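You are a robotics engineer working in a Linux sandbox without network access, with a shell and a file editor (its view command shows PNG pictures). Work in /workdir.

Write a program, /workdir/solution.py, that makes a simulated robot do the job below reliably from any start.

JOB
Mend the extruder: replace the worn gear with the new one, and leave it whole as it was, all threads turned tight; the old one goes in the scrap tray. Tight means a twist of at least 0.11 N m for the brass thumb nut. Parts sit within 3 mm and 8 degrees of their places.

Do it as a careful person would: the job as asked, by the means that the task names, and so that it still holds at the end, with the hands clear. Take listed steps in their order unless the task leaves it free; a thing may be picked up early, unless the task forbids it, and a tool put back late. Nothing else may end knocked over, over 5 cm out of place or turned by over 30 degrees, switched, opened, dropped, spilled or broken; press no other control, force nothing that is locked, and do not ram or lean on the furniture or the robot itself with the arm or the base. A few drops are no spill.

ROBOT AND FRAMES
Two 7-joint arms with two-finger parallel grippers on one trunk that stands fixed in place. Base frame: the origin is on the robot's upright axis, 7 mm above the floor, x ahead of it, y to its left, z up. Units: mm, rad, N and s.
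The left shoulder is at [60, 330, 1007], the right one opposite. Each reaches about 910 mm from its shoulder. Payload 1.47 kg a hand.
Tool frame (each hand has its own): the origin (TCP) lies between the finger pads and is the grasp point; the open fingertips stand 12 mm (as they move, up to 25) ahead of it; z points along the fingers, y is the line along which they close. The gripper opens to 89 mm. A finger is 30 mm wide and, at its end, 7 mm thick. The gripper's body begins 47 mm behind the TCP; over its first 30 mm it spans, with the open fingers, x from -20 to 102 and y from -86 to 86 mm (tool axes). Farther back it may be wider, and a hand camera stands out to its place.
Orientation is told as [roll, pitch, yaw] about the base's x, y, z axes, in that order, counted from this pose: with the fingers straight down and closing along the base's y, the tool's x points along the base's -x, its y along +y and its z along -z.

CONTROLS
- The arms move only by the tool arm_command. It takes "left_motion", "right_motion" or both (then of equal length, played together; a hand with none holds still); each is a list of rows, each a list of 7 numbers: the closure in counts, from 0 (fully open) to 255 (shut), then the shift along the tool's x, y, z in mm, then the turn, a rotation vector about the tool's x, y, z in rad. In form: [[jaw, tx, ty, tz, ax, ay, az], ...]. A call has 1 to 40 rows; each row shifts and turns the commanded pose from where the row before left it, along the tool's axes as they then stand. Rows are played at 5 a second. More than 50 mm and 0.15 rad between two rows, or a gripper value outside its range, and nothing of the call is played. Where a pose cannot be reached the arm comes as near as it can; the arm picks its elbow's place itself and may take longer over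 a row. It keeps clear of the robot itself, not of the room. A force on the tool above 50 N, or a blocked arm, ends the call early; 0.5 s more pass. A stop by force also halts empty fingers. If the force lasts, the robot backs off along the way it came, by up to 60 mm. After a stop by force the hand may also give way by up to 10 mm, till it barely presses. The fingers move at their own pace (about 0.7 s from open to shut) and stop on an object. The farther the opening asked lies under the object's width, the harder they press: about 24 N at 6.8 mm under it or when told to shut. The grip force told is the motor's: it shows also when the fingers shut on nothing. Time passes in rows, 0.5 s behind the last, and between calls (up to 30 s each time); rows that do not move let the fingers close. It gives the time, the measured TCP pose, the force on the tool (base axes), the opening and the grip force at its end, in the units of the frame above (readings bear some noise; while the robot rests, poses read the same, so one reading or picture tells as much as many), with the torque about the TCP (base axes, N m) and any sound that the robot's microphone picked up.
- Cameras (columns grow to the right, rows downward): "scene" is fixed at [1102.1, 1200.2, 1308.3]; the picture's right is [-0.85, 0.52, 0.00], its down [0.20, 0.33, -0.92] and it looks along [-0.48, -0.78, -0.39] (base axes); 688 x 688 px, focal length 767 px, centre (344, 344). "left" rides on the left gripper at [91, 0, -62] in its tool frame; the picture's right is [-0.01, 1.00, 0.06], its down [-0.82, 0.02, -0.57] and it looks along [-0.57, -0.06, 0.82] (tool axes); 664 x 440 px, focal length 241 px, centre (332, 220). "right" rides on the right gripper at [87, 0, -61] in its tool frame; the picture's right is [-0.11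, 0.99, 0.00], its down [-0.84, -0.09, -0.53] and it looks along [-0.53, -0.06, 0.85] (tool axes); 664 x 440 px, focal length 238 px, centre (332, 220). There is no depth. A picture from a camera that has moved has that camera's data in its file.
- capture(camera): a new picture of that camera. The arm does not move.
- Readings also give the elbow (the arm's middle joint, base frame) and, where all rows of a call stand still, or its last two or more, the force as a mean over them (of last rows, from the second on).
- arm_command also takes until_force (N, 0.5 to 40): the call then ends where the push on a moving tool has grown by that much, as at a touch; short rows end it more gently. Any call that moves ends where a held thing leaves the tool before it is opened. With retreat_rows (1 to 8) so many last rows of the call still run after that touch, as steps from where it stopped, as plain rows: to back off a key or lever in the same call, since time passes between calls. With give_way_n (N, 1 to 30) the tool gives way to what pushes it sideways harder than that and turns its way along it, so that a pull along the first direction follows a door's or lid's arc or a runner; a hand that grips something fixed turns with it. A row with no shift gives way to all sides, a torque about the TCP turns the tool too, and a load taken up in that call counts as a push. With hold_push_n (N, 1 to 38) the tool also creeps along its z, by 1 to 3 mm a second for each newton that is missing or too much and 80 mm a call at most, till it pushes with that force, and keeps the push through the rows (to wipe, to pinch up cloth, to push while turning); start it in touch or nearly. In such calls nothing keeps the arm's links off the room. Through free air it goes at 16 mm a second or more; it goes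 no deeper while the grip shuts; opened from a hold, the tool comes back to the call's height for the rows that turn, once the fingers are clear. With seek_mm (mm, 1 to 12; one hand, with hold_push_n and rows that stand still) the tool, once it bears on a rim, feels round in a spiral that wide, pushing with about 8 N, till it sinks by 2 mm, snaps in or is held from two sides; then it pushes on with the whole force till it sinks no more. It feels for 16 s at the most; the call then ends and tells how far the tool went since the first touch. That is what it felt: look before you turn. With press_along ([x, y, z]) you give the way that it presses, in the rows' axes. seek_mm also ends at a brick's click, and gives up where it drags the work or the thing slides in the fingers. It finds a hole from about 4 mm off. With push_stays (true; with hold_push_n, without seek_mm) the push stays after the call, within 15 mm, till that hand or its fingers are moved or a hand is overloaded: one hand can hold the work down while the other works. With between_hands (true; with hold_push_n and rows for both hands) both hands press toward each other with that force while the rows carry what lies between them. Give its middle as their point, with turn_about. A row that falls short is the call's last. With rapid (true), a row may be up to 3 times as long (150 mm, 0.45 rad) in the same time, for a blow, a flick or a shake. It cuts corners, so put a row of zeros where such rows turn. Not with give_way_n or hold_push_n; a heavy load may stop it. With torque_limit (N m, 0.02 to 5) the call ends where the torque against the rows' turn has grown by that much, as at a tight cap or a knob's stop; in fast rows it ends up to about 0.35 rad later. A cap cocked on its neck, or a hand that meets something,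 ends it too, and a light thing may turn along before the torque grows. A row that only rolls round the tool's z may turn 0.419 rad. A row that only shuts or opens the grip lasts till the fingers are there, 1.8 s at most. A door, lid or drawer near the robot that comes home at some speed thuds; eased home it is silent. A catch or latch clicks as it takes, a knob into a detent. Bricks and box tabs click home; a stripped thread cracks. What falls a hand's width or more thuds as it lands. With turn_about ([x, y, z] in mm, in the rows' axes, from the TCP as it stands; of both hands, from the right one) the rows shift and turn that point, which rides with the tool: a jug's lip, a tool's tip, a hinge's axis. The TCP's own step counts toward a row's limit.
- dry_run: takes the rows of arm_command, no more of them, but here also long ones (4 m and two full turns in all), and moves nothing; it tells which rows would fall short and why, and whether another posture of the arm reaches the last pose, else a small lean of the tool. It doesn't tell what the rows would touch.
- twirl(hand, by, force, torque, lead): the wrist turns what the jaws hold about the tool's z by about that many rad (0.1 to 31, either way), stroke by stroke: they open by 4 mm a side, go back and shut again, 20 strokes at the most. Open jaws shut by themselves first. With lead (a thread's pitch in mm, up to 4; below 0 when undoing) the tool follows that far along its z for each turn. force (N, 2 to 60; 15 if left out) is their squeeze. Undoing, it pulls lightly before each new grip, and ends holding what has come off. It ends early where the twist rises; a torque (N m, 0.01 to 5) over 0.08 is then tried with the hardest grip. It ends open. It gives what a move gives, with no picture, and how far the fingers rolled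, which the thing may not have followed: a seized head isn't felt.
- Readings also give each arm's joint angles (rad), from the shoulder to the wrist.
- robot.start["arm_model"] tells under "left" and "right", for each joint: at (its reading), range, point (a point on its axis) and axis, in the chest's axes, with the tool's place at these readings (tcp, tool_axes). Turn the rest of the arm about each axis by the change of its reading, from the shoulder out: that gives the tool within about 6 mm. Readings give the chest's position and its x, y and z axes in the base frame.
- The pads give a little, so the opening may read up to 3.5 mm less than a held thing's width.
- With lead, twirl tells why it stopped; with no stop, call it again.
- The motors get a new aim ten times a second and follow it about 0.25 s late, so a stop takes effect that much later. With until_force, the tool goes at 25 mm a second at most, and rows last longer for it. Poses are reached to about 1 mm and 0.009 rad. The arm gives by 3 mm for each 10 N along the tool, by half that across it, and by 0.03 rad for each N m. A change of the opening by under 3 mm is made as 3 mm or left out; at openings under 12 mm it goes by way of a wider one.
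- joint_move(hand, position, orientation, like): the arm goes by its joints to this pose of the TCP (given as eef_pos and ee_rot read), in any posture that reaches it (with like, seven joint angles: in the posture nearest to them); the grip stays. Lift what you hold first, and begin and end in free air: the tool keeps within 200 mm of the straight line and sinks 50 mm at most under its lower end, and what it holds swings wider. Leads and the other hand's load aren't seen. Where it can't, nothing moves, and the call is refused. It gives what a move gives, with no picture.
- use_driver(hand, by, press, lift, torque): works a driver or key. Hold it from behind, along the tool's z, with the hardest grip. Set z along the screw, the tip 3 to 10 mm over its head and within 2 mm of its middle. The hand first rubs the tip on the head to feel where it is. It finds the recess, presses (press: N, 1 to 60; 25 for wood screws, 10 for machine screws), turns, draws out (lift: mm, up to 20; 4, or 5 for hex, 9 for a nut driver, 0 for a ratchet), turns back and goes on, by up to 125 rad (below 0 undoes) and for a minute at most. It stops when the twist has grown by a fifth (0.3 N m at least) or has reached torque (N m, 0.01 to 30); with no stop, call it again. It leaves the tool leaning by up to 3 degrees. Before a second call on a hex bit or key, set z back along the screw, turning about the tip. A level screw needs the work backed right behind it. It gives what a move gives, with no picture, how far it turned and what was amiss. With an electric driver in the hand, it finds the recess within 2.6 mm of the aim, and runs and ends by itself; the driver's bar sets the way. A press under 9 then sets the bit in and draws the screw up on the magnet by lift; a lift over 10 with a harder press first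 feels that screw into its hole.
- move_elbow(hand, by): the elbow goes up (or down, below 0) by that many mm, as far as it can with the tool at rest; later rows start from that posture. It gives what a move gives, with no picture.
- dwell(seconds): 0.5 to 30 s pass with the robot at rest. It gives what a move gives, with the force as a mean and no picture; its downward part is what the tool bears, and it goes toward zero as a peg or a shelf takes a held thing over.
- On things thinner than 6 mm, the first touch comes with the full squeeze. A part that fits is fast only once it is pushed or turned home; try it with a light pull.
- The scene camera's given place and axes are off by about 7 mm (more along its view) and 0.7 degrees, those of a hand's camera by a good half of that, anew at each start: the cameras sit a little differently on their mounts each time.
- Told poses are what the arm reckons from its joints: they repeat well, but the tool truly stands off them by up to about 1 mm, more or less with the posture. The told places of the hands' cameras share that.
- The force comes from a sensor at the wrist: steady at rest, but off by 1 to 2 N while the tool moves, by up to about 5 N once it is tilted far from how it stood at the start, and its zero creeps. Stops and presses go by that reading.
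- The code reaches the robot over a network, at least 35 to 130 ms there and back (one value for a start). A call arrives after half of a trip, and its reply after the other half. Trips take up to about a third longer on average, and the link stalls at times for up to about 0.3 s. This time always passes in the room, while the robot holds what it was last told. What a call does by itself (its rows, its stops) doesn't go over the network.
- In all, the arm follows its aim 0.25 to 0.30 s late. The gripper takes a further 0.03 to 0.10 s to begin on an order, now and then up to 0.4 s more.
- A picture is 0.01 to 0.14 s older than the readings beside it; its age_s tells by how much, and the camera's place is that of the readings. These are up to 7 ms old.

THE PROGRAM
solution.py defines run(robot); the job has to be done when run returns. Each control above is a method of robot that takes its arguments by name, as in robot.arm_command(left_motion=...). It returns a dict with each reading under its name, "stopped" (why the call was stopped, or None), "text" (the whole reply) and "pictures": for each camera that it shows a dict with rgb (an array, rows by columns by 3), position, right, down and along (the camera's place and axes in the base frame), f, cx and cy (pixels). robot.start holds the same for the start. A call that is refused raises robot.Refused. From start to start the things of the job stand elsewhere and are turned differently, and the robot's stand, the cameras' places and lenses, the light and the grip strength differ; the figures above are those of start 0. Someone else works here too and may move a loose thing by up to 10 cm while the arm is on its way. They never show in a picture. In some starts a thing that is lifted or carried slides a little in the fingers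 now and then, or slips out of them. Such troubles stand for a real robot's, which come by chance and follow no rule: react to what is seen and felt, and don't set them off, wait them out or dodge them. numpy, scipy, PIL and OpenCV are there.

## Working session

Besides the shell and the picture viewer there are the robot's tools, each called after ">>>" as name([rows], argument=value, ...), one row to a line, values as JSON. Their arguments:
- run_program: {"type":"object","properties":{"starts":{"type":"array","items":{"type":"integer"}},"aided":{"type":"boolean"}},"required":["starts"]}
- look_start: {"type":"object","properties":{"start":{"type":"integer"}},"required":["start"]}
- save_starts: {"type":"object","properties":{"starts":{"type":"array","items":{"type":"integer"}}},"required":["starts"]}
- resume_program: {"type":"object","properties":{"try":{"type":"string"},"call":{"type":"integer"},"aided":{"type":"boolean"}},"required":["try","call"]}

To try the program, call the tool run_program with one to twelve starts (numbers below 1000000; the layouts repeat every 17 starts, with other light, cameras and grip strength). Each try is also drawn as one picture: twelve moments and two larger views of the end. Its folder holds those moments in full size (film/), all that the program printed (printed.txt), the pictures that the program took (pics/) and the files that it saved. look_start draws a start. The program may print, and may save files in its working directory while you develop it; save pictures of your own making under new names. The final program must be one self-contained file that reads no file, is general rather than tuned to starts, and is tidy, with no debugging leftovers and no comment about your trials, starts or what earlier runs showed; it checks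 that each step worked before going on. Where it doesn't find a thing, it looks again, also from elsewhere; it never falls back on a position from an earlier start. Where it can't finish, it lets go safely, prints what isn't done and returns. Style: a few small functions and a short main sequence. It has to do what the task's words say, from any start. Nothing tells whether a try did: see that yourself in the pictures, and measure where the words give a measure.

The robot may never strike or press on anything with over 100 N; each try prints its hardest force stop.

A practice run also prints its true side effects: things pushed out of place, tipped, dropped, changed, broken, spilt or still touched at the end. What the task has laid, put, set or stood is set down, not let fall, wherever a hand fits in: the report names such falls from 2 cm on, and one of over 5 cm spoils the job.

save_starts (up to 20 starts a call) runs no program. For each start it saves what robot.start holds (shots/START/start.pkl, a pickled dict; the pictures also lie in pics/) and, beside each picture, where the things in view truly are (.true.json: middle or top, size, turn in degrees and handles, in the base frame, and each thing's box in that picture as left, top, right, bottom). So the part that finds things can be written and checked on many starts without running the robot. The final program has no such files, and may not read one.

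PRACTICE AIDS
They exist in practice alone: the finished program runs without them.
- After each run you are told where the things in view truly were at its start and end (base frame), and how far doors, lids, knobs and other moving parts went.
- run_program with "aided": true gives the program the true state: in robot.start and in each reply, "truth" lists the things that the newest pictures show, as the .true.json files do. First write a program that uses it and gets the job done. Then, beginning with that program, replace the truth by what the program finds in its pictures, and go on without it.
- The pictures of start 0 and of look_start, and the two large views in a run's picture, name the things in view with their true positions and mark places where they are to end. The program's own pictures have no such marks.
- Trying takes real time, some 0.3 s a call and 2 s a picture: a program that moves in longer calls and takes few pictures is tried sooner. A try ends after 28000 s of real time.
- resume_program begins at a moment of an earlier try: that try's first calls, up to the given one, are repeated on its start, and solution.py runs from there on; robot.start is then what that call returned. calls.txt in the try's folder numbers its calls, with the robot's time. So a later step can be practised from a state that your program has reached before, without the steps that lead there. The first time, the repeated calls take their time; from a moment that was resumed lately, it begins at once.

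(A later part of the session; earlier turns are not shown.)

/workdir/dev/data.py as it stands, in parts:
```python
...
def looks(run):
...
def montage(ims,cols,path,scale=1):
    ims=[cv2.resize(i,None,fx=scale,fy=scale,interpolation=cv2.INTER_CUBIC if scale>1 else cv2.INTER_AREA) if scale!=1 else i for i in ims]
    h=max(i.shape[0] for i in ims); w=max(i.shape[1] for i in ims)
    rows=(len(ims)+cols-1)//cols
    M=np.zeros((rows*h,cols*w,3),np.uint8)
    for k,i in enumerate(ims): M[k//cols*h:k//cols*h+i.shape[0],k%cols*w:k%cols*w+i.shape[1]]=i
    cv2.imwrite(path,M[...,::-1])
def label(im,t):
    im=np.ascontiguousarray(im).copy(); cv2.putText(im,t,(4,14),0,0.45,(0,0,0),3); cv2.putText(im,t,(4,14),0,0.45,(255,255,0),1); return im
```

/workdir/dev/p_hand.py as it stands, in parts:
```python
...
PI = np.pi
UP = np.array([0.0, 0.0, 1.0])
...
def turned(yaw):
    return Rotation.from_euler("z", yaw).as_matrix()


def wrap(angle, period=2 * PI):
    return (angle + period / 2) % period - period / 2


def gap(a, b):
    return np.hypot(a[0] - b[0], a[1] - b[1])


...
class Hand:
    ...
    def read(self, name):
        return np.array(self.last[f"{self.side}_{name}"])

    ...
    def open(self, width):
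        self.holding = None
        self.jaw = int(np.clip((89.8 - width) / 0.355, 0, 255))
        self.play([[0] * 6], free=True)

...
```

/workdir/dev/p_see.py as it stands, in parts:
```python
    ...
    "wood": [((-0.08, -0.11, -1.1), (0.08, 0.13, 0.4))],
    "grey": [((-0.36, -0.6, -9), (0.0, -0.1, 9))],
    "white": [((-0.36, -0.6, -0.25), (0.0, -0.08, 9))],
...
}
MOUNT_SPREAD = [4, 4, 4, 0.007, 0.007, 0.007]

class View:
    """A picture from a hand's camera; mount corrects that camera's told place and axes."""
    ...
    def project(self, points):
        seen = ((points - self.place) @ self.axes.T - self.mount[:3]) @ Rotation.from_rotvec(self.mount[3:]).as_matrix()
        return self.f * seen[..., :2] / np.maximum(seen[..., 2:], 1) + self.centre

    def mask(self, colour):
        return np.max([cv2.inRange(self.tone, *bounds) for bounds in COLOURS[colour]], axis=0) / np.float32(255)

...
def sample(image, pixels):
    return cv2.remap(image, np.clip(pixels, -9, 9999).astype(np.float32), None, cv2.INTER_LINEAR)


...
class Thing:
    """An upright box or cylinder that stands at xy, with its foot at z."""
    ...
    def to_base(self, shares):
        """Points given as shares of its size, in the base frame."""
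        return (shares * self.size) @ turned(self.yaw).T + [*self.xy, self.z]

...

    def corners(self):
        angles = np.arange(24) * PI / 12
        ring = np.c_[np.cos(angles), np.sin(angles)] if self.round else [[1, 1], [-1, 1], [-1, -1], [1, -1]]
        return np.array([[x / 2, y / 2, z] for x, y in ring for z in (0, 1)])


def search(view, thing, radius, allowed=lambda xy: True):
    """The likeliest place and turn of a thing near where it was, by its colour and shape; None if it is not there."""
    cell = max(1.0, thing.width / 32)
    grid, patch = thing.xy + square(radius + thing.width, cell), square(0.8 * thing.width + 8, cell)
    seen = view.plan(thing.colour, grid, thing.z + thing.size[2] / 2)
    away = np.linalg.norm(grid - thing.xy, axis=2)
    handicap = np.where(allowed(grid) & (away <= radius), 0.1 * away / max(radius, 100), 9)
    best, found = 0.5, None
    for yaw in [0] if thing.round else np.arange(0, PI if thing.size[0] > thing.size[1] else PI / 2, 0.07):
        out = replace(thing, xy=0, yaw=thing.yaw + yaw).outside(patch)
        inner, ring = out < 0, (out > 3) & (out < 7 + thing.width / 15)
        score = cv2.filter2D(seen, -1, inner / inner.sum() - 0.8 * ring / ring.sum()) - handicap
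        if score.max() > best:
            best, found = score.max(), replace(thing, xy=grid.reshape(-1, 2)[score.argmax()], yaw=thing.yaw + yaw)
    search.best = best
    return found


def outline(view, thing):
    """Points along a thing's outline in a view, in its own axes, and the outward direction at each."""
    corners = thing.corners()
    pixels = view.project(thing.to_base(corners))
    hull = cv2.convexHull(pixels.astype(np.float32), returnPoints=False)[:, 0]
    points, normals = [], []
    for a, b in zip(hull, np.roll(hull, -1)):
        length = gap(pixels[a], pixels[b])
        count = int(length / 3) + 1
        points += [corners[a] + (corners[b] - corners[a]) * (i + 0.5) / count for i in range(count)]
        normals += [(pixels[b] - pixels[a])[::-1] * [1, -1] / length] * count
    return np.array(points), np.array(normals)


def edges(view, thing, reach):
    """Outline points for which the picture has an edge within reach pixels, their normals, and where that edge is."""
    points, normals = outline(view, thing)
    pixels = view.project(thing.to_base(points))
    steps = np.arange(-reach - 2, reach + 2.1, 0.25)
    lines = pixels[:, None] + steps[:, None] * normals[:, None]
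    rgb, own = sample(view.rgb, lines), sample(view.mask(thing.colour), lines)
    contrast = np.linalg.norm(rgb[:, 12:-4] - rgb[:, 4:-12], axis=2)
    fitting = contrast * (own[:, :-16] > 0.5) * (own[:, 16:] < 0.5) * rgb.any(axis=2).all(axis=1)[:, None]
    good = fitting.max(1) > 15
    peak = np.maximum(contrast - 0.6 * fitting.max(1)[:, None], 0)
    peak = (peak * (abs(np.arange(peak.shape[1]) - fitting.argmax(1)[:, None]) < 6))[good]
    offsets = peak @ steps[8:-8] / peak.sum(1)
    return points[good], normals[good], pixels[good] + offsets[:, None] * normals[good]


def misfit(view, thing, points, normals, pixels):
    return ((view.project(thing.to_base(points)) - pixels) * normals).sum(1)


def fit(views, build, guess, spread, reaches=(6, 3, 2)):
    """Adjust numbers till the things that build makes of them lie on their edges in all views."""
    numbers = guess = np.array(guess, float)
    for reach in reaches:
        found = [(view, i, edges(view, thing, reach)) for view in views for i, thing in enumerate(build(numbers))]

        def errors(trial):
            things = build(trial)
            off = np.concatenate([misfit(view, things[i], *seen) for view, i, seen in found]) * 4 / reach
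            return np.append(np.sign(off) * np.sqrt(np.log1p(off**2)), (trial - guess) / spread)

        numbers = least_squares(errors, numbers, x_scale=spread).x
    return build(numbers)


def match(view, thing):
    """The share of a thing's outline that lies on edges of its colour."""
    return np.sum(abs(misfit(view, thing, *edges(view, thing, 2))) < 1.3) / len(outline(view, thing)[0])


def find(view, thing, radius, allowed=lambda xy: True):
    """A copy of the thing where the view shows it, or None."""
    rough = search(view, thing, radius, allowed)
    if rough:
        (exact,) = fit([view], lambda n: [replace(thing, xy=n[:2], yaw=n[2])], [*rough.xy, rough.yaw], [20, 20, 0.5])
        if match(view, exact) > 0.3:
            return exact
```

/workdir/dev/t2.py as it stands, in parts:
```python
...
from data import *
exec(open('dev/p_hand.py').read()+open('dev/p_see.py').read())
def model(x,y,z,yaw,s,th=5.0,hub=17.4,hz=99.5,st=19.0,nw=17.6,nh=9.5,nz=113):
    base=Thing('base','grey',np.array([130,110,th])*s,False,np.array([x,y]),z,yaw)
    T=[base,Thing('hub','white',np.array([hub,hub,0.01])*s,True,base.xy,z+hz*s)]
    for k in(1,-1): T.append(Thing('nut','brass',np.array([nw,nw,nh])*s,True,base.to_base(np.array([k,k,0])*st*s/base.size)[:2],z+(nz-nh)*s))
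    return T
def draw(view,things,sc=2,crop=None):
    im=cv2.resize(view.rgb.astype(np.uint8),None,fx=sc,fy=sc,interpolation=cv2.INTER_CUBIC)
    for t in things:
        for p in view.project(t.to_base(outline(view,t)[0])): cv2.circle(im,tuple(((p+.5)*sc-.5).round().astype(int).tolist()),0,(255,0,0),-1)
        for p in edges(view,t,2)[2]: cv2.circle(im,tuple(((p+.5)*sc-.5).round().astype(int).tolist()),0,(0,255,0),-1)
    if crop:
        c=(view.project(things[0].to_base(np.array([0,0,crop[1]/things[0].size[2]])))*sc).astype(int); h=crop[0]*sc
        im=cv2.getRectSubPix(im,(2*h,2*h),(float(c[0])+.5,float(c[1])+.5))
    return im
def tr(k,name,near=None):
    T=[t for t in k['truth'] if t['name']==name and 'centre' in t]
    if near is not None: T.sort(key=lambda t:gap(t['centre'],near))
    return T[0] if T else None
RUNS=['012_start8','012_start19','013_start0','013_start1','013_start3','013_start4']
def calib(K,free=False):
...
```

View /workdir/out/a.png

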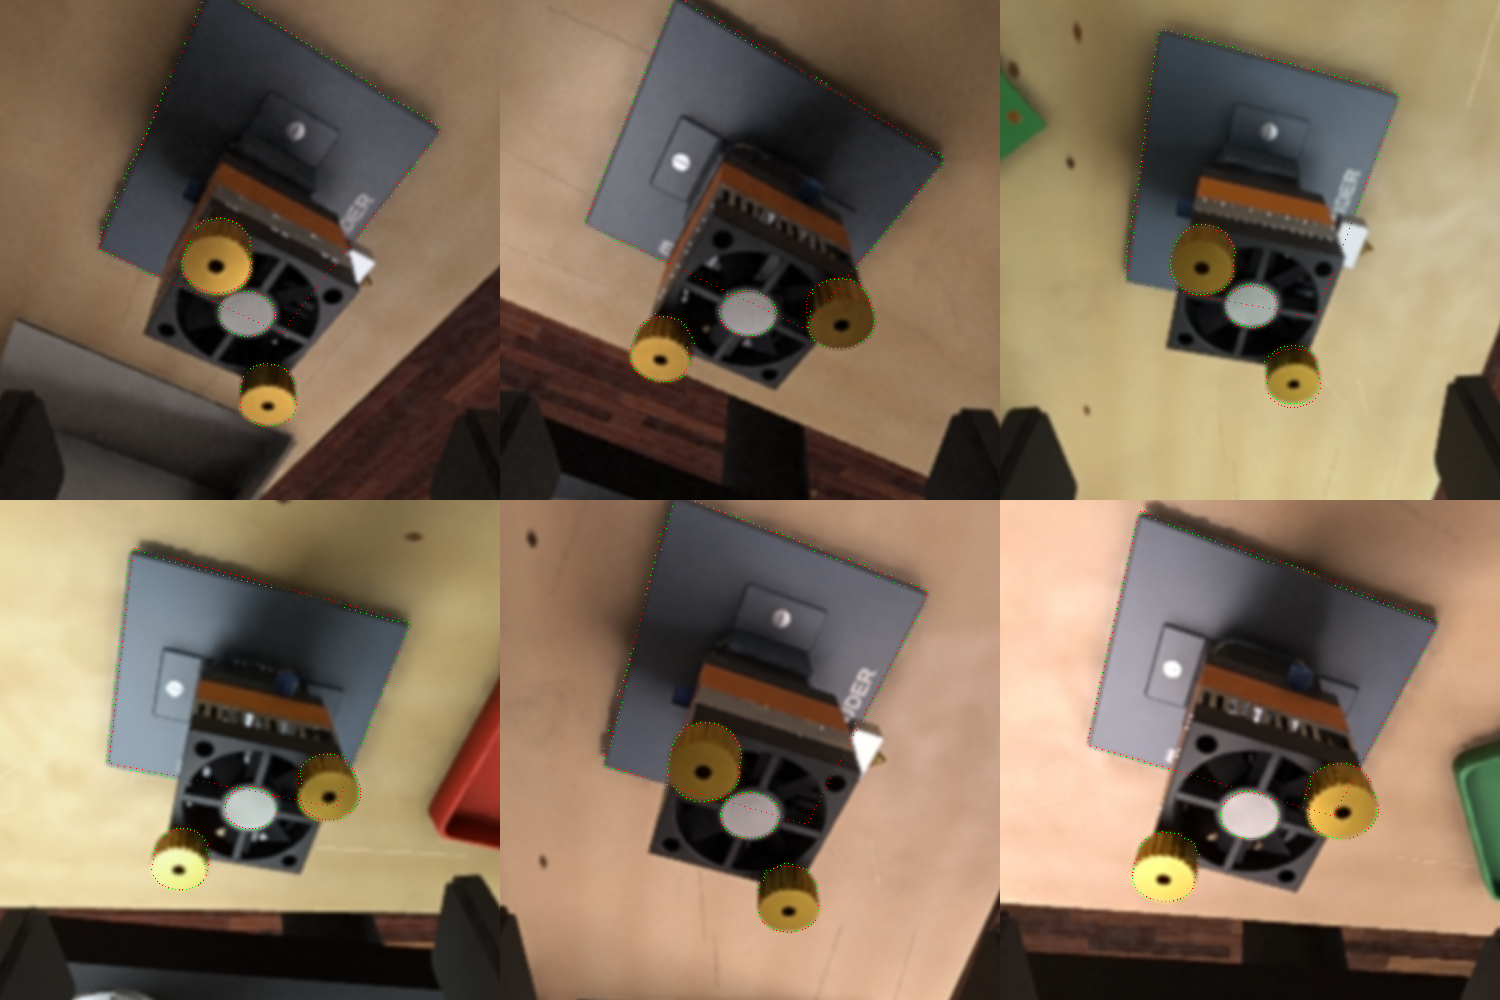

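```bash
cd /workdir; sed -i 's/th=5.0,hub=17.4,hz=99.5,st=19.0,nw=17.6,nh=9.5,nz=113/th=8.0,hub=17.5,hz=99.8,st=19.0,nw=17.8,nh=9.7,nz=113/' dev/t2.py; cat > dev/t3.py <<'E'
import sys; sys.path.insert(0,'/workdir/dev')
from t2 import *
P={'brass thumb nut':('brass',(17.5,17.5,13),True),'cooling fan':('grey',(50,50,11),False),'finned cooler':('grey',(50,50,12),False),'gear cover':('orange',(50,50,17),False),'new gear':('brass',(15,15,15.3),True),'worn gear':('dark',(15,15,15.3),True)}
np.set_printoptions(precision=1,suppress=True,linewidth=200)
ims=[]
for run in RUNS:
    st,K=looks(run); V,T,n,t,mount=calib(K); s=n[4]; base=T[0]; print('==',run,round(s,3))
    E=[];M=[]
    for k in K[5:]:
        if k['side']!='left': continue
        tag=k['tag']
        if tag.startswith(('ex','held over seat')):
            v=View(k['pic'],mount); t0=time.time(); b=find(v,base,110); t=tr(k,'extruder')
            if not b: print('LOST',k['n'],tag,search.best); continue
            E.append([*(b.xy-t['centre'][:2]),np.degrees(wrap(b.yaw-np.radians(t['yaw']),PI))]); M.append([search.best,match(v,b),time.time()-t0])
        elif tag.startswith(('find','close','laid')):
            name=tag.split(' ',1)[1]; t=tr(k,name,k['last']['left_eef_pos']); c,sz,rd=P[name]
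            if not t: continue
            th=Thing(name,c,np.array(sz)*s,rd,np.array(t['centre'][:2])+[3,-2],base.z+(3.5 if t['foot_top_z'][0]>base.z+2 else 0),0.3)
            v=View(k['pic'],mount); f=find(v,th,30)
            if not f: print('LOST',k['n'],tag,search.best); ims.append(label(draw(v,[th],3,(50,5)),'LOST '+tag)); continue
            e=f.xy-t['centre'][:2]; ey=0 if rd else np.degrees(wrap(f.yaw-np.radians(t['yaw']),PI/2))
            e=e@turned(k['last']['left_ee_rot'][2])[:2,:2]
            print(f"{k['n']:4d} {tag:24s}",e,round(ey,1),'score %.2f match %.2f'%(search.best,match(v,f)))
            if np.hypot(*e)>1.4 or match(v,f)<.6: ims.append(label(draw(v,[f],3,(50,5)),run[4:]+' '+tag))
    E=np.array(E);M=np.array(M); print('base n',len(E),'mean',E.mean(0),'maxdev',abs(E-E.mean(0)).max(0),'score/match min',M.min(0).round(2).tolist())
if ims: montage(ims[:20],5,'out/a.png')
E
python3 dev/t3.py
```

```text
== 012_start8 0.969
 137 find new gear            [ 0.2 -0.2] 0 score 1.00 match 1.00
 157 find gear cover          [-0.1 -0.4] 0.0 score 0.91 match 1.00
 177 find finned cooler       [0.1 0.6] 0.6 score 0.98 match 0.51
 197 find cooling fan         [ 3.7 -0.4] -0.4 score 0.95 match 0.72
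 218 find brass thumb nut     [0.3 0.4] 0 score 0.98 match 1.00
 247 find brass thumb nut     [0.1 0. ] 0 score 0.98 match 0.93
base n 19 mean [ 0.3  0.1 -0.2] maxdev [1.  1.8 0.6] score/match min [0.65, 0.6, 0.06]
== 012_start19 0.99
 163 find new gear            [-1.4  0. ] 0 score 0.95 match 1.00
 182 find gear cover          [-0.7  0.9] -0.6 score 0.91 match 0.87
 204 find finned cooler       [0.5 1.2] 0.5 score 0.99 match 0.65
 224 find cooling fan         [-0.5 -0.4] 0.0 score 0.89 match 0.96
 245 find brass thumb nut     [-0.8  0.5] 0 score 0.98 match 0.93
 272 find brass thumb nut     [-0.7 -0.1] 0 score 0.98 match 1.00
base n 20 mean [-1.7 -0.3  0.3] maxdev [2.7 0.7 0.8] score/match min [0.65, 0.57, 0.06]
== 013_start0 1.002
  37 laid brass thumb nut     [ 0.7 -0.3] 0 score 0.95 match 0.82
  57 laid brass thumb nut     [-0.7 -0.4] 0 score 0.96 match 0.85
  75 laid cooling fan         [ 0.7 -0.5] 0.4 score 0.93 match 0.99
  93 laid finned cooler       [ 0.6 -1.3] -0.2 score 0.95 match 0.55
 111 laid gear cover          [ 0.5 -0.9] -0.2 score 0.80 match 0.99
 129 laid worn gear           [ 1.4 -0.3] 0 score 0.92 match 1.00
 162 find new gear            [-0.1  0.2] 0 score 0.93 match 1.00
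 165 close new gear           [ 0.9 -0.1] 0 score 0.85 match 1.00
 184 find gear cover          [-0.8 -0.8] -0.1 score 0.91 match 0.99
 187 close gear cover         [ 0.3 -0.9] 0.5 score 0.83 match 0.75
 191 close gear cover         [-0.3 -0.4] 0.2 score 0.84 match 1.00
 213 find finned cooler       [-0.1 -0.9] -0.1 score 0.99 match 0.82
 216 close finned cooler      [ 0.7 -1.1] -0.1 score 0.95 match 0.52
 235 find cooling fan         [3.1 0.9] 0.1 score 0.99 match 0.72
 238 close cooling fan        [-1.   0.9] 0.3 score 0.97 match 0.68
 256 find brass thumb nut     [ 1.7 -0.5] 0 score 0.99 match 0.43
 259 close brass thumb nut    [-0.3 -0.4] 0 score 0.95 match 0.78
 288 find brass thumb nut     [ 1.3 -0.2] 0 score 0.99 match 0.43
 291 close brass thumb nut    [-0.9 -0.2] 0 score 0.95 match 0.80
base n 19 mean [1.  0.4 0.1] maxdev [3.5 0.5 0.2] score/match min [0.67, 0.49, 0.06]
== 013_start1 0.985
  36 laid brass thumb nut     [0.  0.2] 0 score 0.96 match 0.89
  57 laid brass thumb nut     [0.8 0.7] 0 score 0.93 match 1.00
  75 laid cooling fan         [-1.   0.3] 0.4 score 0.96 match 0.69
  94 laid finned cooler       [-0.9 -0.5] -0.5 score 0.96 match 0.42
 112 laid gear cover          [-1.   0.8] 0.1 score 0.85 match 1.00
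 130 laid worn gear           [-0.3  0. ] 0 score 0.94 match 0.97
base n 6 mean [-0.7  0.1  0.1] maxdev [0.8 1.6 0.7] score/match min [0.69, 0.62, 0.07]
== 013_start3 0.966
  35 laid brass thumb nut     [0.9 0.7] 0 score 0.96 match 0.89
  56 laid brass thumb nut     [-0.5 -0. ] 0 score 0.94 match 0.67
  74 laid cooling fan         [-1.1 -0.7] 0.6 score 0.90 match 0.63
LOST 92 laid finned cooler 0.880045078899841
 110 laid gear cover          [-0.4 -0.7] 0.0 score 0.84 match 1.00
 128 laid worn gear           [0.4 0.4] 0 score 0.89 match 1.00
 159 find new gear            [1.  0.7] 0 score 0.99 match 1.00
 163 close new gear           [ 1.4 -0.6] 0 score 0.86 match 0.90
 169 find new gear            [ 0.9 -0.4] 0 score 0.98 match 0.97
 172 close new gear           [ 1.  -0.4] 0 score 0.85 match 0.90
 178 find new gear            [ 0.8 -0.6] 0 score 0.98 match 0.97
 181 close new gear           [ 1.2 -0.3] 0 score 0.85 match 0.97
 187 find new gear            [ 0.9 -0.4] 0 score 0.99 match 1.00
 190 close new gear           [ 1.1 -0.5] 0 score 0.86 match 0.95
 197 find new gear            [ 0.7 -0.3] 0 score 0.99 match 0.97
 200 close new gear           [ 1.  -0.1] 0 score 0.86 match 0.90
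base n 6 mean [-0.7  0.4  0.3] maxdev [1.5 0.5 0.1] score/match min [0.69, 0.65, 0.07]
== 013_start4 0.935
  34 laid brass thumb nut     [ 1.1 -0.7] 0 score 0.94 match 0.92
  54 laid brass thumb nut     [0.1 0.1] 0 score 0.94 match 0.82
  73 laid cooling fan         [4.6 0.2] -0.7 score 0.93 match 0.66
  91 laid finned cooler       [ 1.1 -1. ] -0.5 score 0.96 match 0.47
 110 laid gear cover          [0.9 0.6] -0.5 score 0.86 match 1.00
 128 laid worn gear           [-0.2 -0.3] 0 score 0.94 match 1.00
 180 find new gear            [-0.6 -0.8] 0 score 0.95 match 1.00
 183 close new gear           [0.1 0. ] 0 score 0.89 match 1.00
 203 find gear cover          [-1.5 -0.3] -0.3 score 0.84 match 0.74
 206 close gear cover         [-1.4  0.2] -0.4 score 0.69 match 0.80
 224 find finned cooler       [0.2 0.3] -0.0 score 0.99 match 0.93
 227 close finned cooler      [0.9 0.4] -0.3 score 0.96 match 0.72
 246 find cooling fan         [-0.7  0.3] -0.3 score 0.92 match 0.97
 249 close cooling fan        [3.7 0.5] -0.9 score 0.94 match 0.67
 267 find brass thumb nut     [-1.   0.4] 0 score 0.97 match 0.93
 270 close brass thumb nut    [0.3 0.2] 0 score 0.94 match 0.92
 298 find brass thumb nut     [ 1.9 -1.1] 0 score 0.99 match 0.46
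 301 close brass thumb nut    [-0.1  0.4] 0 score 0.95 match 0.80
base n 19 mean [-0.5  0.5 -0.1] maxdev [1.4 0.8 0.4] score/match min [0.64, 0.58, 0.07]
```

View /workdir/out/a.png

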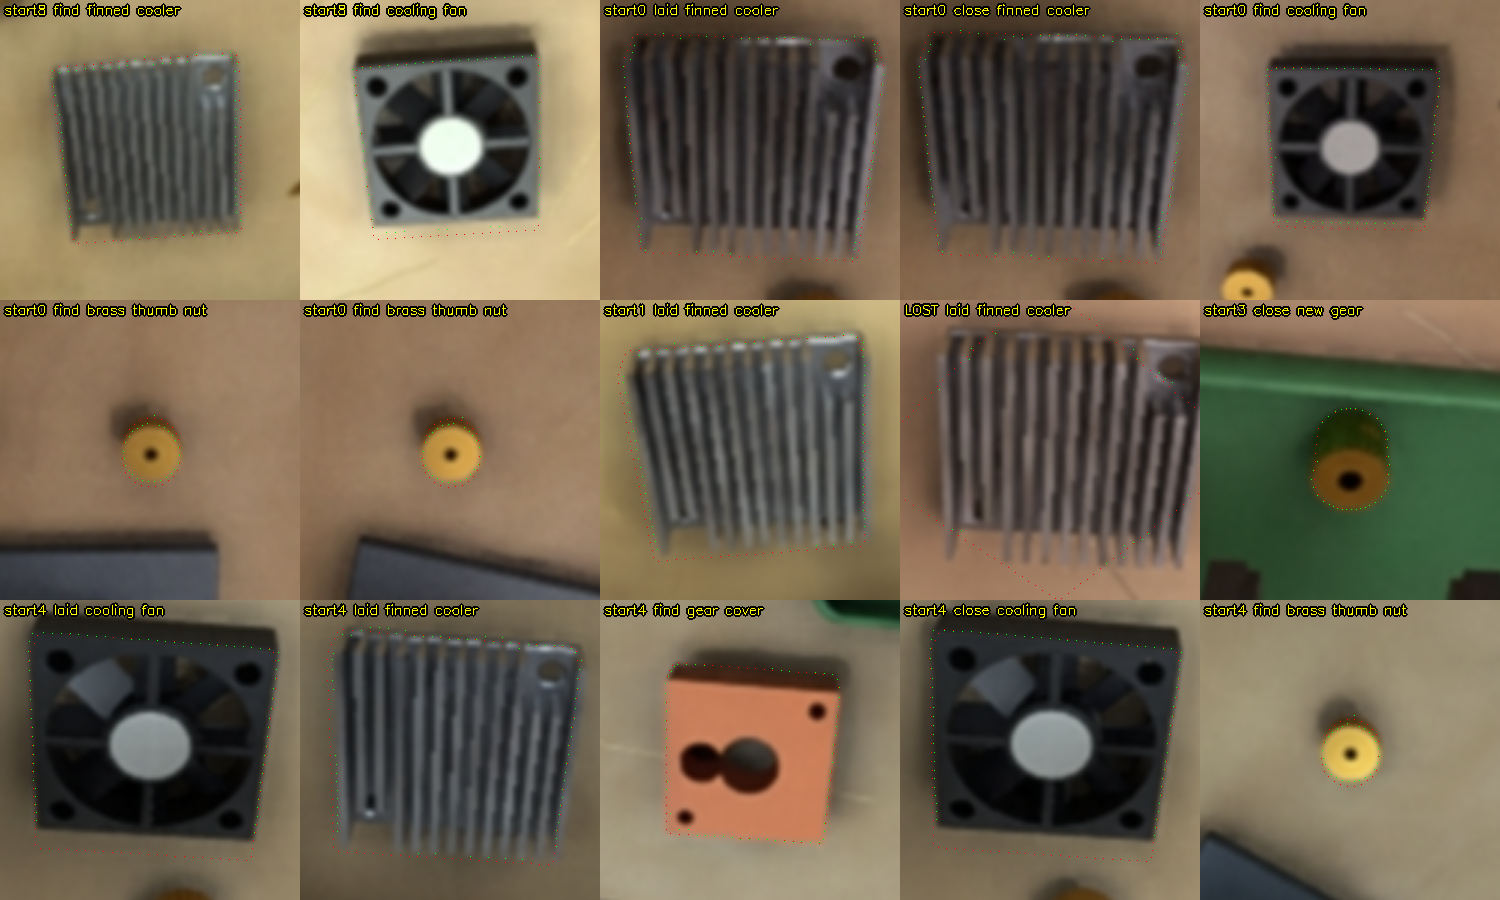

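```bash
cd /workdir; python3 - <<'E'
s=open('dev/p_see.py').read()
a=s.index('def outline('); b=s.index('def misfit(')
s=s[:a]+'''def edges(view, thing, reach):
    """Those points of a thing's rim that have an edge within reach pixels, their normals, and where that edge is."""
    points, along = thing.rim()
    pixels, ahead, below = (view.project(thing.to_base(points + step)) for step in (0, 0.01 * along, -UP))
    normals = (ahead - pixels)[:, ::-1] * [-1, 1]
    normals /= np.linalg.norm(normals, axis=1, keepdims=True) + 1e-9
    steps = np.arange(-reach - 2, reach + 2.1, 0.25)
    lines = pixels[:, None] + steps[:, None] * normals[:, None]
    rgb, own = sample(view.rgb, lines), sample(view.mask(thing.colour), lines) > 0.5
    change = np.sqrt(rgb[:, 12:-4]) - np.sqrt(rgb[:, 4:-12])
    side_shows = ((below - pixels) * normals).sum(1, keepdims=True) > 2
    contrast = np.where(side_shows, -change.sum(2) / 1.7, np.linalg.norm(change, axis=2))
    fitting = contrast * (own[:, :-16] & (side_shows | ~own[:, 16:]) & rgb.any(axis=2).all(axis=1, keepdims=True))
    good = fitting.max(1) > 0.7
    peak = np.maximum(contrast - 0.6 * fitting.max(1, keepdims=True), 0)
    peak = (peak * (abs(np.arange(peak.shape[1]) - fitting.argmax(1)[:, None]) < 6))[good]
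    offsets = peak @ steps[8:-8] / peak.sum(1)
    return points[good], normals[good], pixels[good] + offsets[:, None] * normals[good]


'''+s[b:]
a=s.index('    def corners('); b=s.index('def search(')
s=s[:a]+'''    def rim(self):
        """Points round its top, as shares of its size, and the rim's direction at each."""
        angles = (np.arange(RIM_POINTS) + 0.5) * 2 * PI / RIM_POINTS
        points = np.c_[np.cos(angles), np.sin(angles), 0 * angles]
        if not self.round:
            points /= abs(points).max(1, keepdims=True)
        return points / 2 + UP, np.cross(UP, points if self.round else np.trunc(points))


'''+s[b:]
s=s.replace("/ len(outline(view, thing)[0])","/ RIM_POINTS").replace("MOUNT_SPREAD =","RIM_POINTS = 96\nMOUNT_SPREAD =")
s=s.replace('''"grey": [((-0.36, -0.6, -9), (0.0, -0.1, 9))],''','''"grey": [((-0.36, -0.6, -9), (0.0, -0.1, 9)), ((-0.3, -0.6, -9), (-0.08, -0.04, 9))],''')
open('dev/p_see.py','w').write(s)
s=open('dev/t2.py').read()
s=s.replace("outline(view,t)[0]","t.rim()[0]")
open('dev/t2.py','w').write(s)
E
python3 dev/t2.py free; python3 dev/t2.py;python3 dev/t3.py
```

```text
012_start8 0.73 err [-0.1 -0.6 -7.7] 0.5 s 0.971 0.969 [  1.331  -7.47    7.411   0.012   0.001  -0.004   8.432  17.844 100.232  18.895  17.555   9.5  ] 0.9
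    [[0.75, 1.0, 0.88, 0.82], [0.72, 1.0, 0.86, 0.85], [0.7, 1.0, 0.84, 0.79], [0.67, 1.0, 0.94, 0.92], [0.68, 0.94, 0.93, 0.97]]
012_start19 0.73 err [ 0.2 -0.3 -4. ] 0.2 s 0.987 0.985 [-0.22  -1.772  2.58   0.005 -0.008 -0.002  9.115 17.964 99.822 18.973 17.74   9.5  ] 0.8
    [[0.81, 1.0, 0.9, 0.94], [0.83, 1.0, 0.67, 0.89], [0.76, 1.0, 0.76, 0.79], [0.41, 0.99, 0.98, 0.95], [0.71, 0.98, 1.0, 0.91]]
013_start0 0.73 err [ 0.8  0.4 -4.2] 0.3 s 1.002 1.0 [ 1.943 -3.581  4.892  0.007  0.002 -0.004  6.798 17.987 99.398 18.748 17.66   9.5  ] 0.7
    [[0.33, 0.0, 0.0, 0.0], [0.78, 1.0, 0.68, 0.86], [0.73, 1.0, 0.85, 0.85], [0.59, 0.91, 1.0, 1.0], [0.67, 0.93, 0.99, 0.83]]
013_start1 0.73 err [ 0.2 -0.3 -1.7] -0.2 s 0.99 0.992 [ -0.058  -0.972   1.939  -0.006   0.003  -0.002   8.7    18.223 100.156  18.743  17.567   9.5  ] 1.2
    [[0.77, 1.0, 0.85, 0.95], [0.84, 1.0, 0.71, 0.94], [0.76, 1.0, 0.82, 0.95], [0.35, 0.75, 0.57, 0.26], [0.59, 0.93, 0.58, 0.97]]
013_start3 0.72 err [0.2 0.2 3.2] 0.2 s 0.98 0.969 [-1.876 -0.653  3.892  0.002 -0.006  0.005  7.388 17.885 99.706 18.768 17.527  9.5  ] 0.8
    [[0.74, 1.0, 0.92, 0.92], [0.78, 1.0, 0.75, 0.81], [0.76, 1.0, 0.8, 0.9], [0.55, 1.0, 0.96, 0.75], [0.56, 0.89, 1.0, 0.99]]
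013_start4 0.68 err [ 0.5  0.9 -7.4] -0.1 s 0.953 0.938 [ 0.367 -0.732 -2.434 -0.002  0.001  0.007  6.891 17.665 99.978 18.66  17.405  9.5  ] 0.9
    [[0.68, 0.82, 0.75, 0.85], [0.83, 1.0, 0.64, 0.88], [0.74, 1.0, 0.61, 0.91], [0.79, 0.93, 1.0, 0.95], [0.64, 0.82, 0.98, 0.88]]
012_start8 0.73 err [-0.1 -0.6 -6.4] 0.5 s 0.968 0.969 [ 1.279 -7.155  6.854  0.011  0.001 -0.004] 0.7
    [[0.77, 1.0, 0.88, 0.82], [0.72, 1.0, 0.86, 0.85], [0.7, 1.0, 0.84, 0.79], [0.68, 1.0, 0.92, 0.94], [0.66, 0.88, 0.91, 0.97]]
012_start19 0.73 err [ 0.2 -0.3 -1.2] 0.5 s 0.992 0.985 [-0.123 -0.32  -0.028  0.003 -0.008 -0.005] 0.8
    [[0.78, 1.0, 0.88, 0.95], [0.82, 1.0, 0.67, 0.89], [0.58, 1.0, 0.77, 0.81], [0.62, 0.99, 0.96, 0.95], [0.62, 0.92, 1.0, 0.95]]
013_start0 0.73 err [ 0.8  0.4 -4.9] 0.4 s 1.003 1.0 [ 1.968 -4.642  4.05   0.002  0.001 -0.004] 0.5
    [[0.33, 0.0, 0.0, 0.0], [0.78, 1.0, 0.65, 0.86], [0.73, 1.0, 0.84, 0.85], [0.59, 0.72, 0.99, 1.0], [0.68, 0.78, 0.98, 0.84]]
013_start1 0.73 err [ 0.1 -0.4  0.1] -0.3 s 0.988 0.992 [ 0.324 -0.179  0.557 -0.005  0.001 -0.002] 0.7
    [[0.76, 1.0, 0.78, 0.95], [0.84, 1.0, 0.72, 0.93], [0.76, 1.0, 0.8, 0.92], [0.36, 0.72, 0.32, 0.29], [0.66, 0.76, 0.57, 0.97]]
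013_start3 0.72 err [0.2 0.2 6.6] 0.3 s 0.976 0.969 [-1.956  0.382  1.271 -0.001 -0.005  0.003] 0.6
    [[0.74, 1.0, 0.92, 0.91], [0.78, 1.0, 0.71, 0.81], [0.76, 1.0, 0.8, 0.9], [0.59, 1.0, 0.95, 0.76], [0.56, 0.78, 1.0, 0.98]]
013_start4 0.68 err [ 0.5  0.9 -6.7] 0.0 s 0.94 0.938 [ 0.08  -1.627 -1.293 -0.006  0.003  0.004] 0.6
    [[0.76, 0.83, 0.75, 0.85], [0.83, 1.0, 0.64, 0.89], [0.74, 1.0, 0.62, 0.91], [0.79, 0.92, 1.0, 0.94], [0.66, 0.8, 0.96, 0.88]]
== 012_start8 0.968
 137 find new gear            [ 0.3 -0.3] 0 score 1.00 match 0.96
 157 find gear cover          [ 0.1 -0.4] 0.2 score 0.90 match 1.00
 177 find finned cooler       [-3.7  1.1] -1.2 score 0.98 match 0.56
 197 find cooling fan         [ 0.3 -0.3] -0.3 score 0.95 match 0.91
 218 find brass thumb nut     [-0.2  0.5] 0 score 0.97 match 0.61
 247 find brass thumb nut     [-0.2  0.4] 0 score 0.98 match 1.00
base n 19 mean [ 0.2 -0.1 -0.1] maxdev [1.5 1.3 0.6] score/match min [0.65, 0.67, 0.06]
== 012_start19 0.992
 163 find new gear            [-1.3 -0.2] 0 score 0.95 match 0.60
 182 find gear cover          [-0.6  0.6] -0.6 score 0.91 match 0.98
 204 find finned cooler       [-0.9  0.9] 0.0 score 0.98 match 0.90
 224 find cooling fan         [-0.8 -0.6] 0.1 score 0.89 match 0.97
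 245 find brass thumb nut     [-1.1  0.2] 0 score 0.98 match 0.99
 272 find brass thumb nut     [-0.9 -0.3] 0 score 0.98 match 0.91
base n 20 mean [-1.1 -0.3  0.4] maxdev [1.8 1.  0.9] score/match min [0.66, 0.66, 0.06]
== 013_start0 1.003
  37 laid brass thumb nut     [-0.3 -0.4] 0 score 0.95 match 0.57
  57 laid brass thumb nut     [-0.7 -0.2] 0 score 0.95 match 0.97
  75 laid cooling fan         [-0.  -0.6] 0.5 score 0.93 match 0.98
  93 laid finned cooler       [-0.3 -1.2] -0.2 score 0.95 match 0.50
 111 laid gear cover          [ 0.2 -0.9] -0.3 score 0.79 match 0.98
 129 laid worn gear           [ 1.6 -0.3] 0 score 0.92 match 0.56
 162 find new gear            [ 0. -0.] 0 score 0.93 match 0.61
 165 close new gear           [ 0.8 -0.1] 0 score 0.85 match 0.57
 184 find gear cover          [-0.6 -1.1] -0.2 score 0.91 match 0.98
 187 close gear cover         [ 0.1 -0.8] 0.5 score 0.82 match 0.86
 191 close gear cover         [-0.7 -0.3] 0.5 score 0.83 match 1.00
 213 find finned cooler       [ 0.3 -1.2] -0.1 score 0.99 match 0.72
 216 close finned cooler      [-0.4 -1.1] 0.0 score 0.95 match 0.51
 235 find cooling fan         [-0.2  0.7] 0.1 score 0.99 match 0.94
 238 close cooling fan        [-0.3  0.9] 0.2 score 0.98 match 1.00
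 256 find brass thumb nut     [-0.4 -0.7] 0 score 0.99 match 1.00
 259 close brass thumb nut    [-0.3 -0.2] 0 score 0.95 match 0.93
 288 find brass thumb nut     [-0.6 -0.3] 0 score 0.99 match 1.00
 291 close brass thumb nut    [-0.9 -0. ] 0 score 0.95 match 1.00
base n 19 mean [0.8 0.5 0. ] maxdev [3.1 0.6 0.4] score/match min [0.67, 0.59, 0.06]
== 013_start1 0.988
  36 laid brass thumb nut     [-0.8  0.4] 0 score 0.96 match 0.58
  57 laid brass thumb nut     [0.  0.8] 0 score 0.93 match 0.57
  75 laid cooling fan         [-0.6  0.2] 0.2 score 0.96 match 0.99
  94 laid finned cooler       [-6.4  2.2] -2.0 score 0.96 match 0.45
 112 laid gear cover          [-1.2  0.8] -0.1 score 0.84 match 1.00
 130 laid worn gear           [ 0.1 -0.1] 0 score 0.94 match 0.57
base n 6 mean [-0.4  0.1  0.1] maxdev [0.9 1.6 0.7] score/match min [0.69, 0.73, 0.06]
== 013_start3 0.976
  35 laid brass thumb nut     [0.6 0.8] 0 score 0.95 match 0.56
  56 laid brass thumb nut     [-0.9  0. ] 0 score 0.93 match 0.57
  74 laid cooling fan         [ 0.2 -0.6] 0.8 score 0.91 match 1.00
  92 laid finned cooler       [ 0.3 -1.2] -0.1 score 0.88 match 0.35
 110 laid gear cover          [-0.  -0.7] 0.2 score 0.82 match 1.00
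 128 laid worn gear           [1.  0.5] 0 score 0.88 match 0.55
 159 find new gear            [1.3 0.4] 0 score 0.99 match 0.97
 163 close new gear           [ 2.  -0.8] 0 score 0.86 match 0.97
 169 find new gear            [ 1.3 -0.7] 0 score 0.98 match 0.99
 172 close new gear           [ 1.6 -0.6] 0 score 0.85 match 0.97
 178 find new gear            [ 1.2 -1. ] 0 score 0.98 match 0.99
 181 close new gear           [ 1.8 -0.4] 0 score 0.85 match 0.98
 187 find new gear            [ 1.2 -0.8] 0 score 0.99 match 1.00
 190 close new gear           [ 1.8 -0.7] 0 score 0.85 match 0.97
 197 find new gear            [ 1.1 -0.7] 0 score 0.99 match 0.99
 200 close new gear           [ 1.7 -0.3] 0 score 0.85 match 0.97
base n 6 mean [-0.4  0.4  0.4] maxdev [0.9 0.7 0.2] score/match min [0.69, 0.74, 0.06]
== 013_start4 0.94
  34 laid brass thumb nut     [ 0.5 -0.8] 0 score 0.94 match 0.69
  54 laid brass thumb nut     [0.3 0.1] 0 score 0.94 match 0.98
  73 laid cooling fan         [-0.3  0.1] -0.6 score 0.94 match 1.00
LOST 91 laid finned cooler 0.9589426426278406
 110 laid gear cover          [1.1 0.5] -0.5 score 0.85 match 1.00
 128 laid worn gear           [-0.  -0.4] 0 score 0.94 match 0.57
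 180 find new gear            [-0.5 -1. ] 0 score 0.95 match 0.61
LOST 183 close new gear 0.8839092187555113
 203 find gear cover          [-1.1 -0.5] -0.4 score 0.84 match 0.86
 206 close gear cover         [-0.8  0.1] -0.4 score 0.68 match 1.00
 224 find finned cooler       [-0.7  0.1] -0.3 score 0.98 match 0.79
 227 close finned cooler      [-0.5  0.3] -0.4 score 0.95 match 0.85
 246 find cooling fan         [-0.5 -0. ] -0.4 score 0.92 match 0.99
 249 close cooling fan        [-1.2  0.4] -0.9 score 0.94 match 0.97
 267 find brass thumb nut     [-1.2  0. ] 0 score 0.97 match 0.94
 270 close brass thumb nut    [-0.4  0.1] 0 score 0.95 match 0.57
 298 find brass thumb nut     [ 0.1 -1.2] 0 score 0.99 match 1.00
 301 close brass thumb nut    [-0.1  0.3] 0 score 0.95 match 1.00
base n 19 mean [-0.2  0.5 -0. ] maxdev [1.  1.1 0.3] score/match min [0.63, 0.68, 0.06]
```

View /workdir/out/a.png

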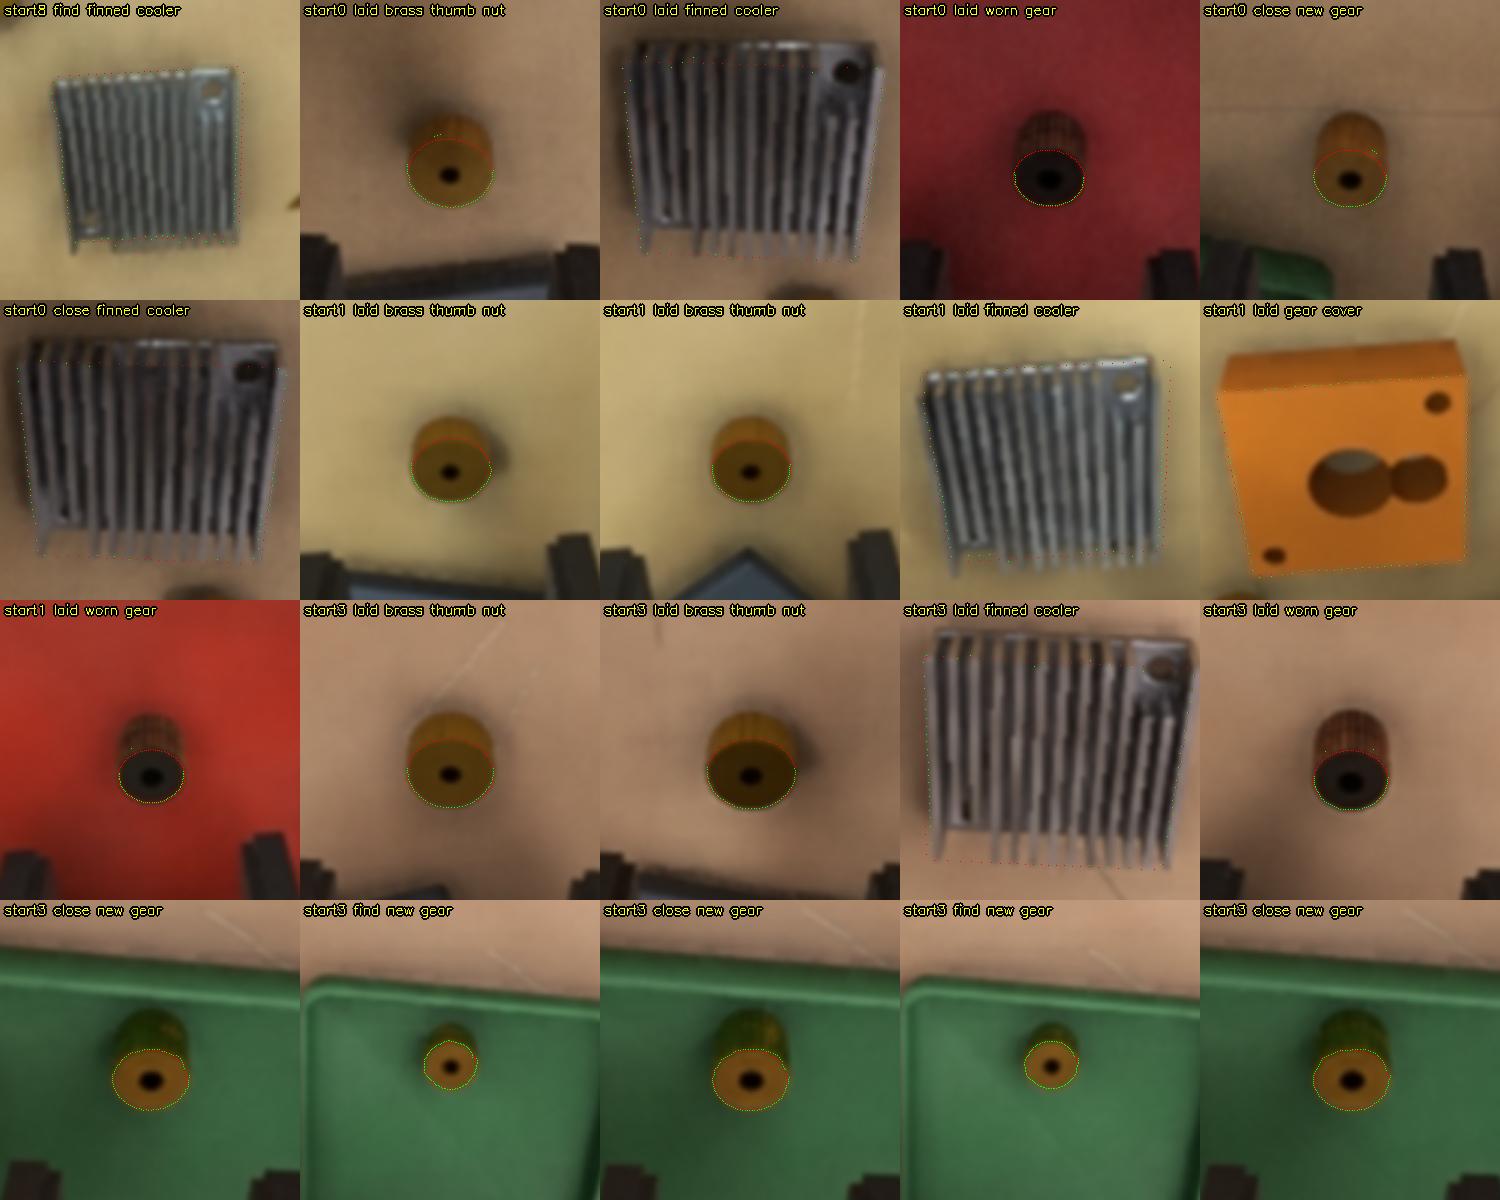

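```bash
cd /workdir; sed -i 's|thing.z + thing.size\[2\] / 2)|thing.top - thing.size[2] / 4)|; s/reaches=(6, 3, 2)/reaches=(7, 4, 2, 2)/' dev/p_see.py; python3 dev/t3.py | grep -E "LOST|base|cooler|==" ; cat > dev/t4.py <<'E'
import sys; sys.path.insert(0,'/workdir/dev')
from t2 import *
np.set_printoptions(precision=1,suppress=True,linewidth=200)
ims=[]
for run in RUNS:
    st,K=looks(run); V,T,n,t,mount=calib(K); s=n[4]; base=T[0]; print('==',run,round(s,3))
    for k in K[5:]:
        if k['side']!='left': continue
        v=View(k['pic'],mount)
        if k['tag'].startswith(('ex','held over seat')):
            b=find(v,base,110); t=tr(k,'extruder'); e=b.xy-t['centre'][:2]
            if np.hypot(*e)>2: print('BASE',k['n'],k['tag'],e); ims.append(label(draw(v,[b],2,(112,20)),run[4:]+' '+k['tag']))
        t=tr(k,'finned cooler')
        if not t or t['foot_top_z'][0]>base.z+3 or gap(t['centre'],v.place)>150: continue
        d=np.array(t['centre'][:2])-v.place[:2]; a=abs(np.degrees(wrap(np.arctan2(d[1],d[0])-np.radians(t['yaw']),PI)))
        if a>50: continue
        th=Thing('c','grey',np.array([50,50,12])*s,False,np.array(t['centre'][:2])+[3,-2],base.z,0.3); f=find(v,th,20)
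        if not f: print('lost',k['n'],k['tag'],v.project(np.array(t['centre']))); continue
        print(k['n'],round(a),round(np.hypot(*d)),f.xy-t['centre'][:2],round(np.degrees(wrap(f.yaw-np.radians(t['yaw']),PI/2)),1),round(match(v,f),2))
        if a<30: ims.append(label(draw(v,[f],4,(56,5)),run[4:]))
if ims: montage(ims[:9],3,'out/a.png')
E
python3 dev/t4.py
```

```text
== 012_start8 0.968
 177 find finned cooler       [-3.4  0.9] 0.2 score 0.97 match 0.49
base n 19 mean [ 0.1 -0.1 -0.1] maxdev [1.5 1.3 0.6] score/match min [0.65, 0.67, 0.06]
== 012_start19 0.993
 204 find finned cooler       [-0.8  0.9] 0.0 score 0.99 match 0.90
base n 20 mean [-1.2 -0.3  0.4] maxdev [1.8 1.  0.9] score/match min [0.66, 0.66, 0.07]
== 013_start0 1.003
  93 laid finned cooler       [-5.2 -1.2] -0.1 score 0.95 match 0.54
 213 find finned cooler       [ 0.2 -1.3] -0.1 score 0.99 match 0.73
 216 close finned cooler      [-5.4 -1. ] -0.0 score 0.94 match 0.54
base n 19 mean [0.9 0.5 0. ] maxdev [3.2 0.6 0.4] score/match min [0.68, 0.6, 0.06]
== 013_start1 0.988
  94 laid finned cooler       [-6.6  2.4] -0.7 score 0.96 match 0.48
base n 6 mean [-0.3  0.1  0.1] maxdev [0.9 1.6 0.7] score/match min [0.69, 0.73, 0.06]
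== 013_start3 0.976
  92 laid finned cooler       [ 0.4 -0. ] 0.3 score 0.87 match 0.32
base n 6 mean [-0.4  0.4  0.4] maxdev [0.9 0.7 0.2] score/match min [0.7, 0.74, 0.07]
== 013_start4 0.94
  91 laid finned cooler       [-3.9 -1.2] -0.2 score 0.96 match 0.48
 224 find finned cooler       [-0.7  0.1] -0.3 score 0.99 match 0.78
 227 close finned cooler      [-0.5  0.3] -0.4 score 0.97 match 0.85
base n 19 mean [-0.2  0.5 -0. ] maxdev [1.  1.1 0.3] score/match min [0.64, 0.66, 0.06]
== 012_start8 0.968
BASE 207 held over seat cooling fan [ 1.6 -1.3]
== 012_start19 0.993
BASE 64 ex before cooling fan [-1.9  0.7]
lost 112 ex before worn gear [454.  -87.8]
lost 171 held over seat new gear [455.5 -88. ]
lost 179 ex after new gear [454.6 -86.5]
BASE 212 held over seat finned cooler [-2.5  0. ]
BASE 253 held over seat brass thumb nut [-2.2  0.5]
== 013_start0 1.003
BASE 79 ex before finned cooler [2.  0.9]
191 40 147 [ 0.9 -1. ] -0.0 0.44
BASE 210 ex after gear cover [4. 1.]
== 013_start1 0.988
98 27 147 [-0.  -0.9] -0.8 0.91
== 013_start3 0.976
== 013_start4 0.94
lost 95 ex before gear cover [ 292.4 -101.4]
203 15 68 [0.9 0. ] -0.7 0.59
lost 206 close gear cover [175.4 -19.6]
```

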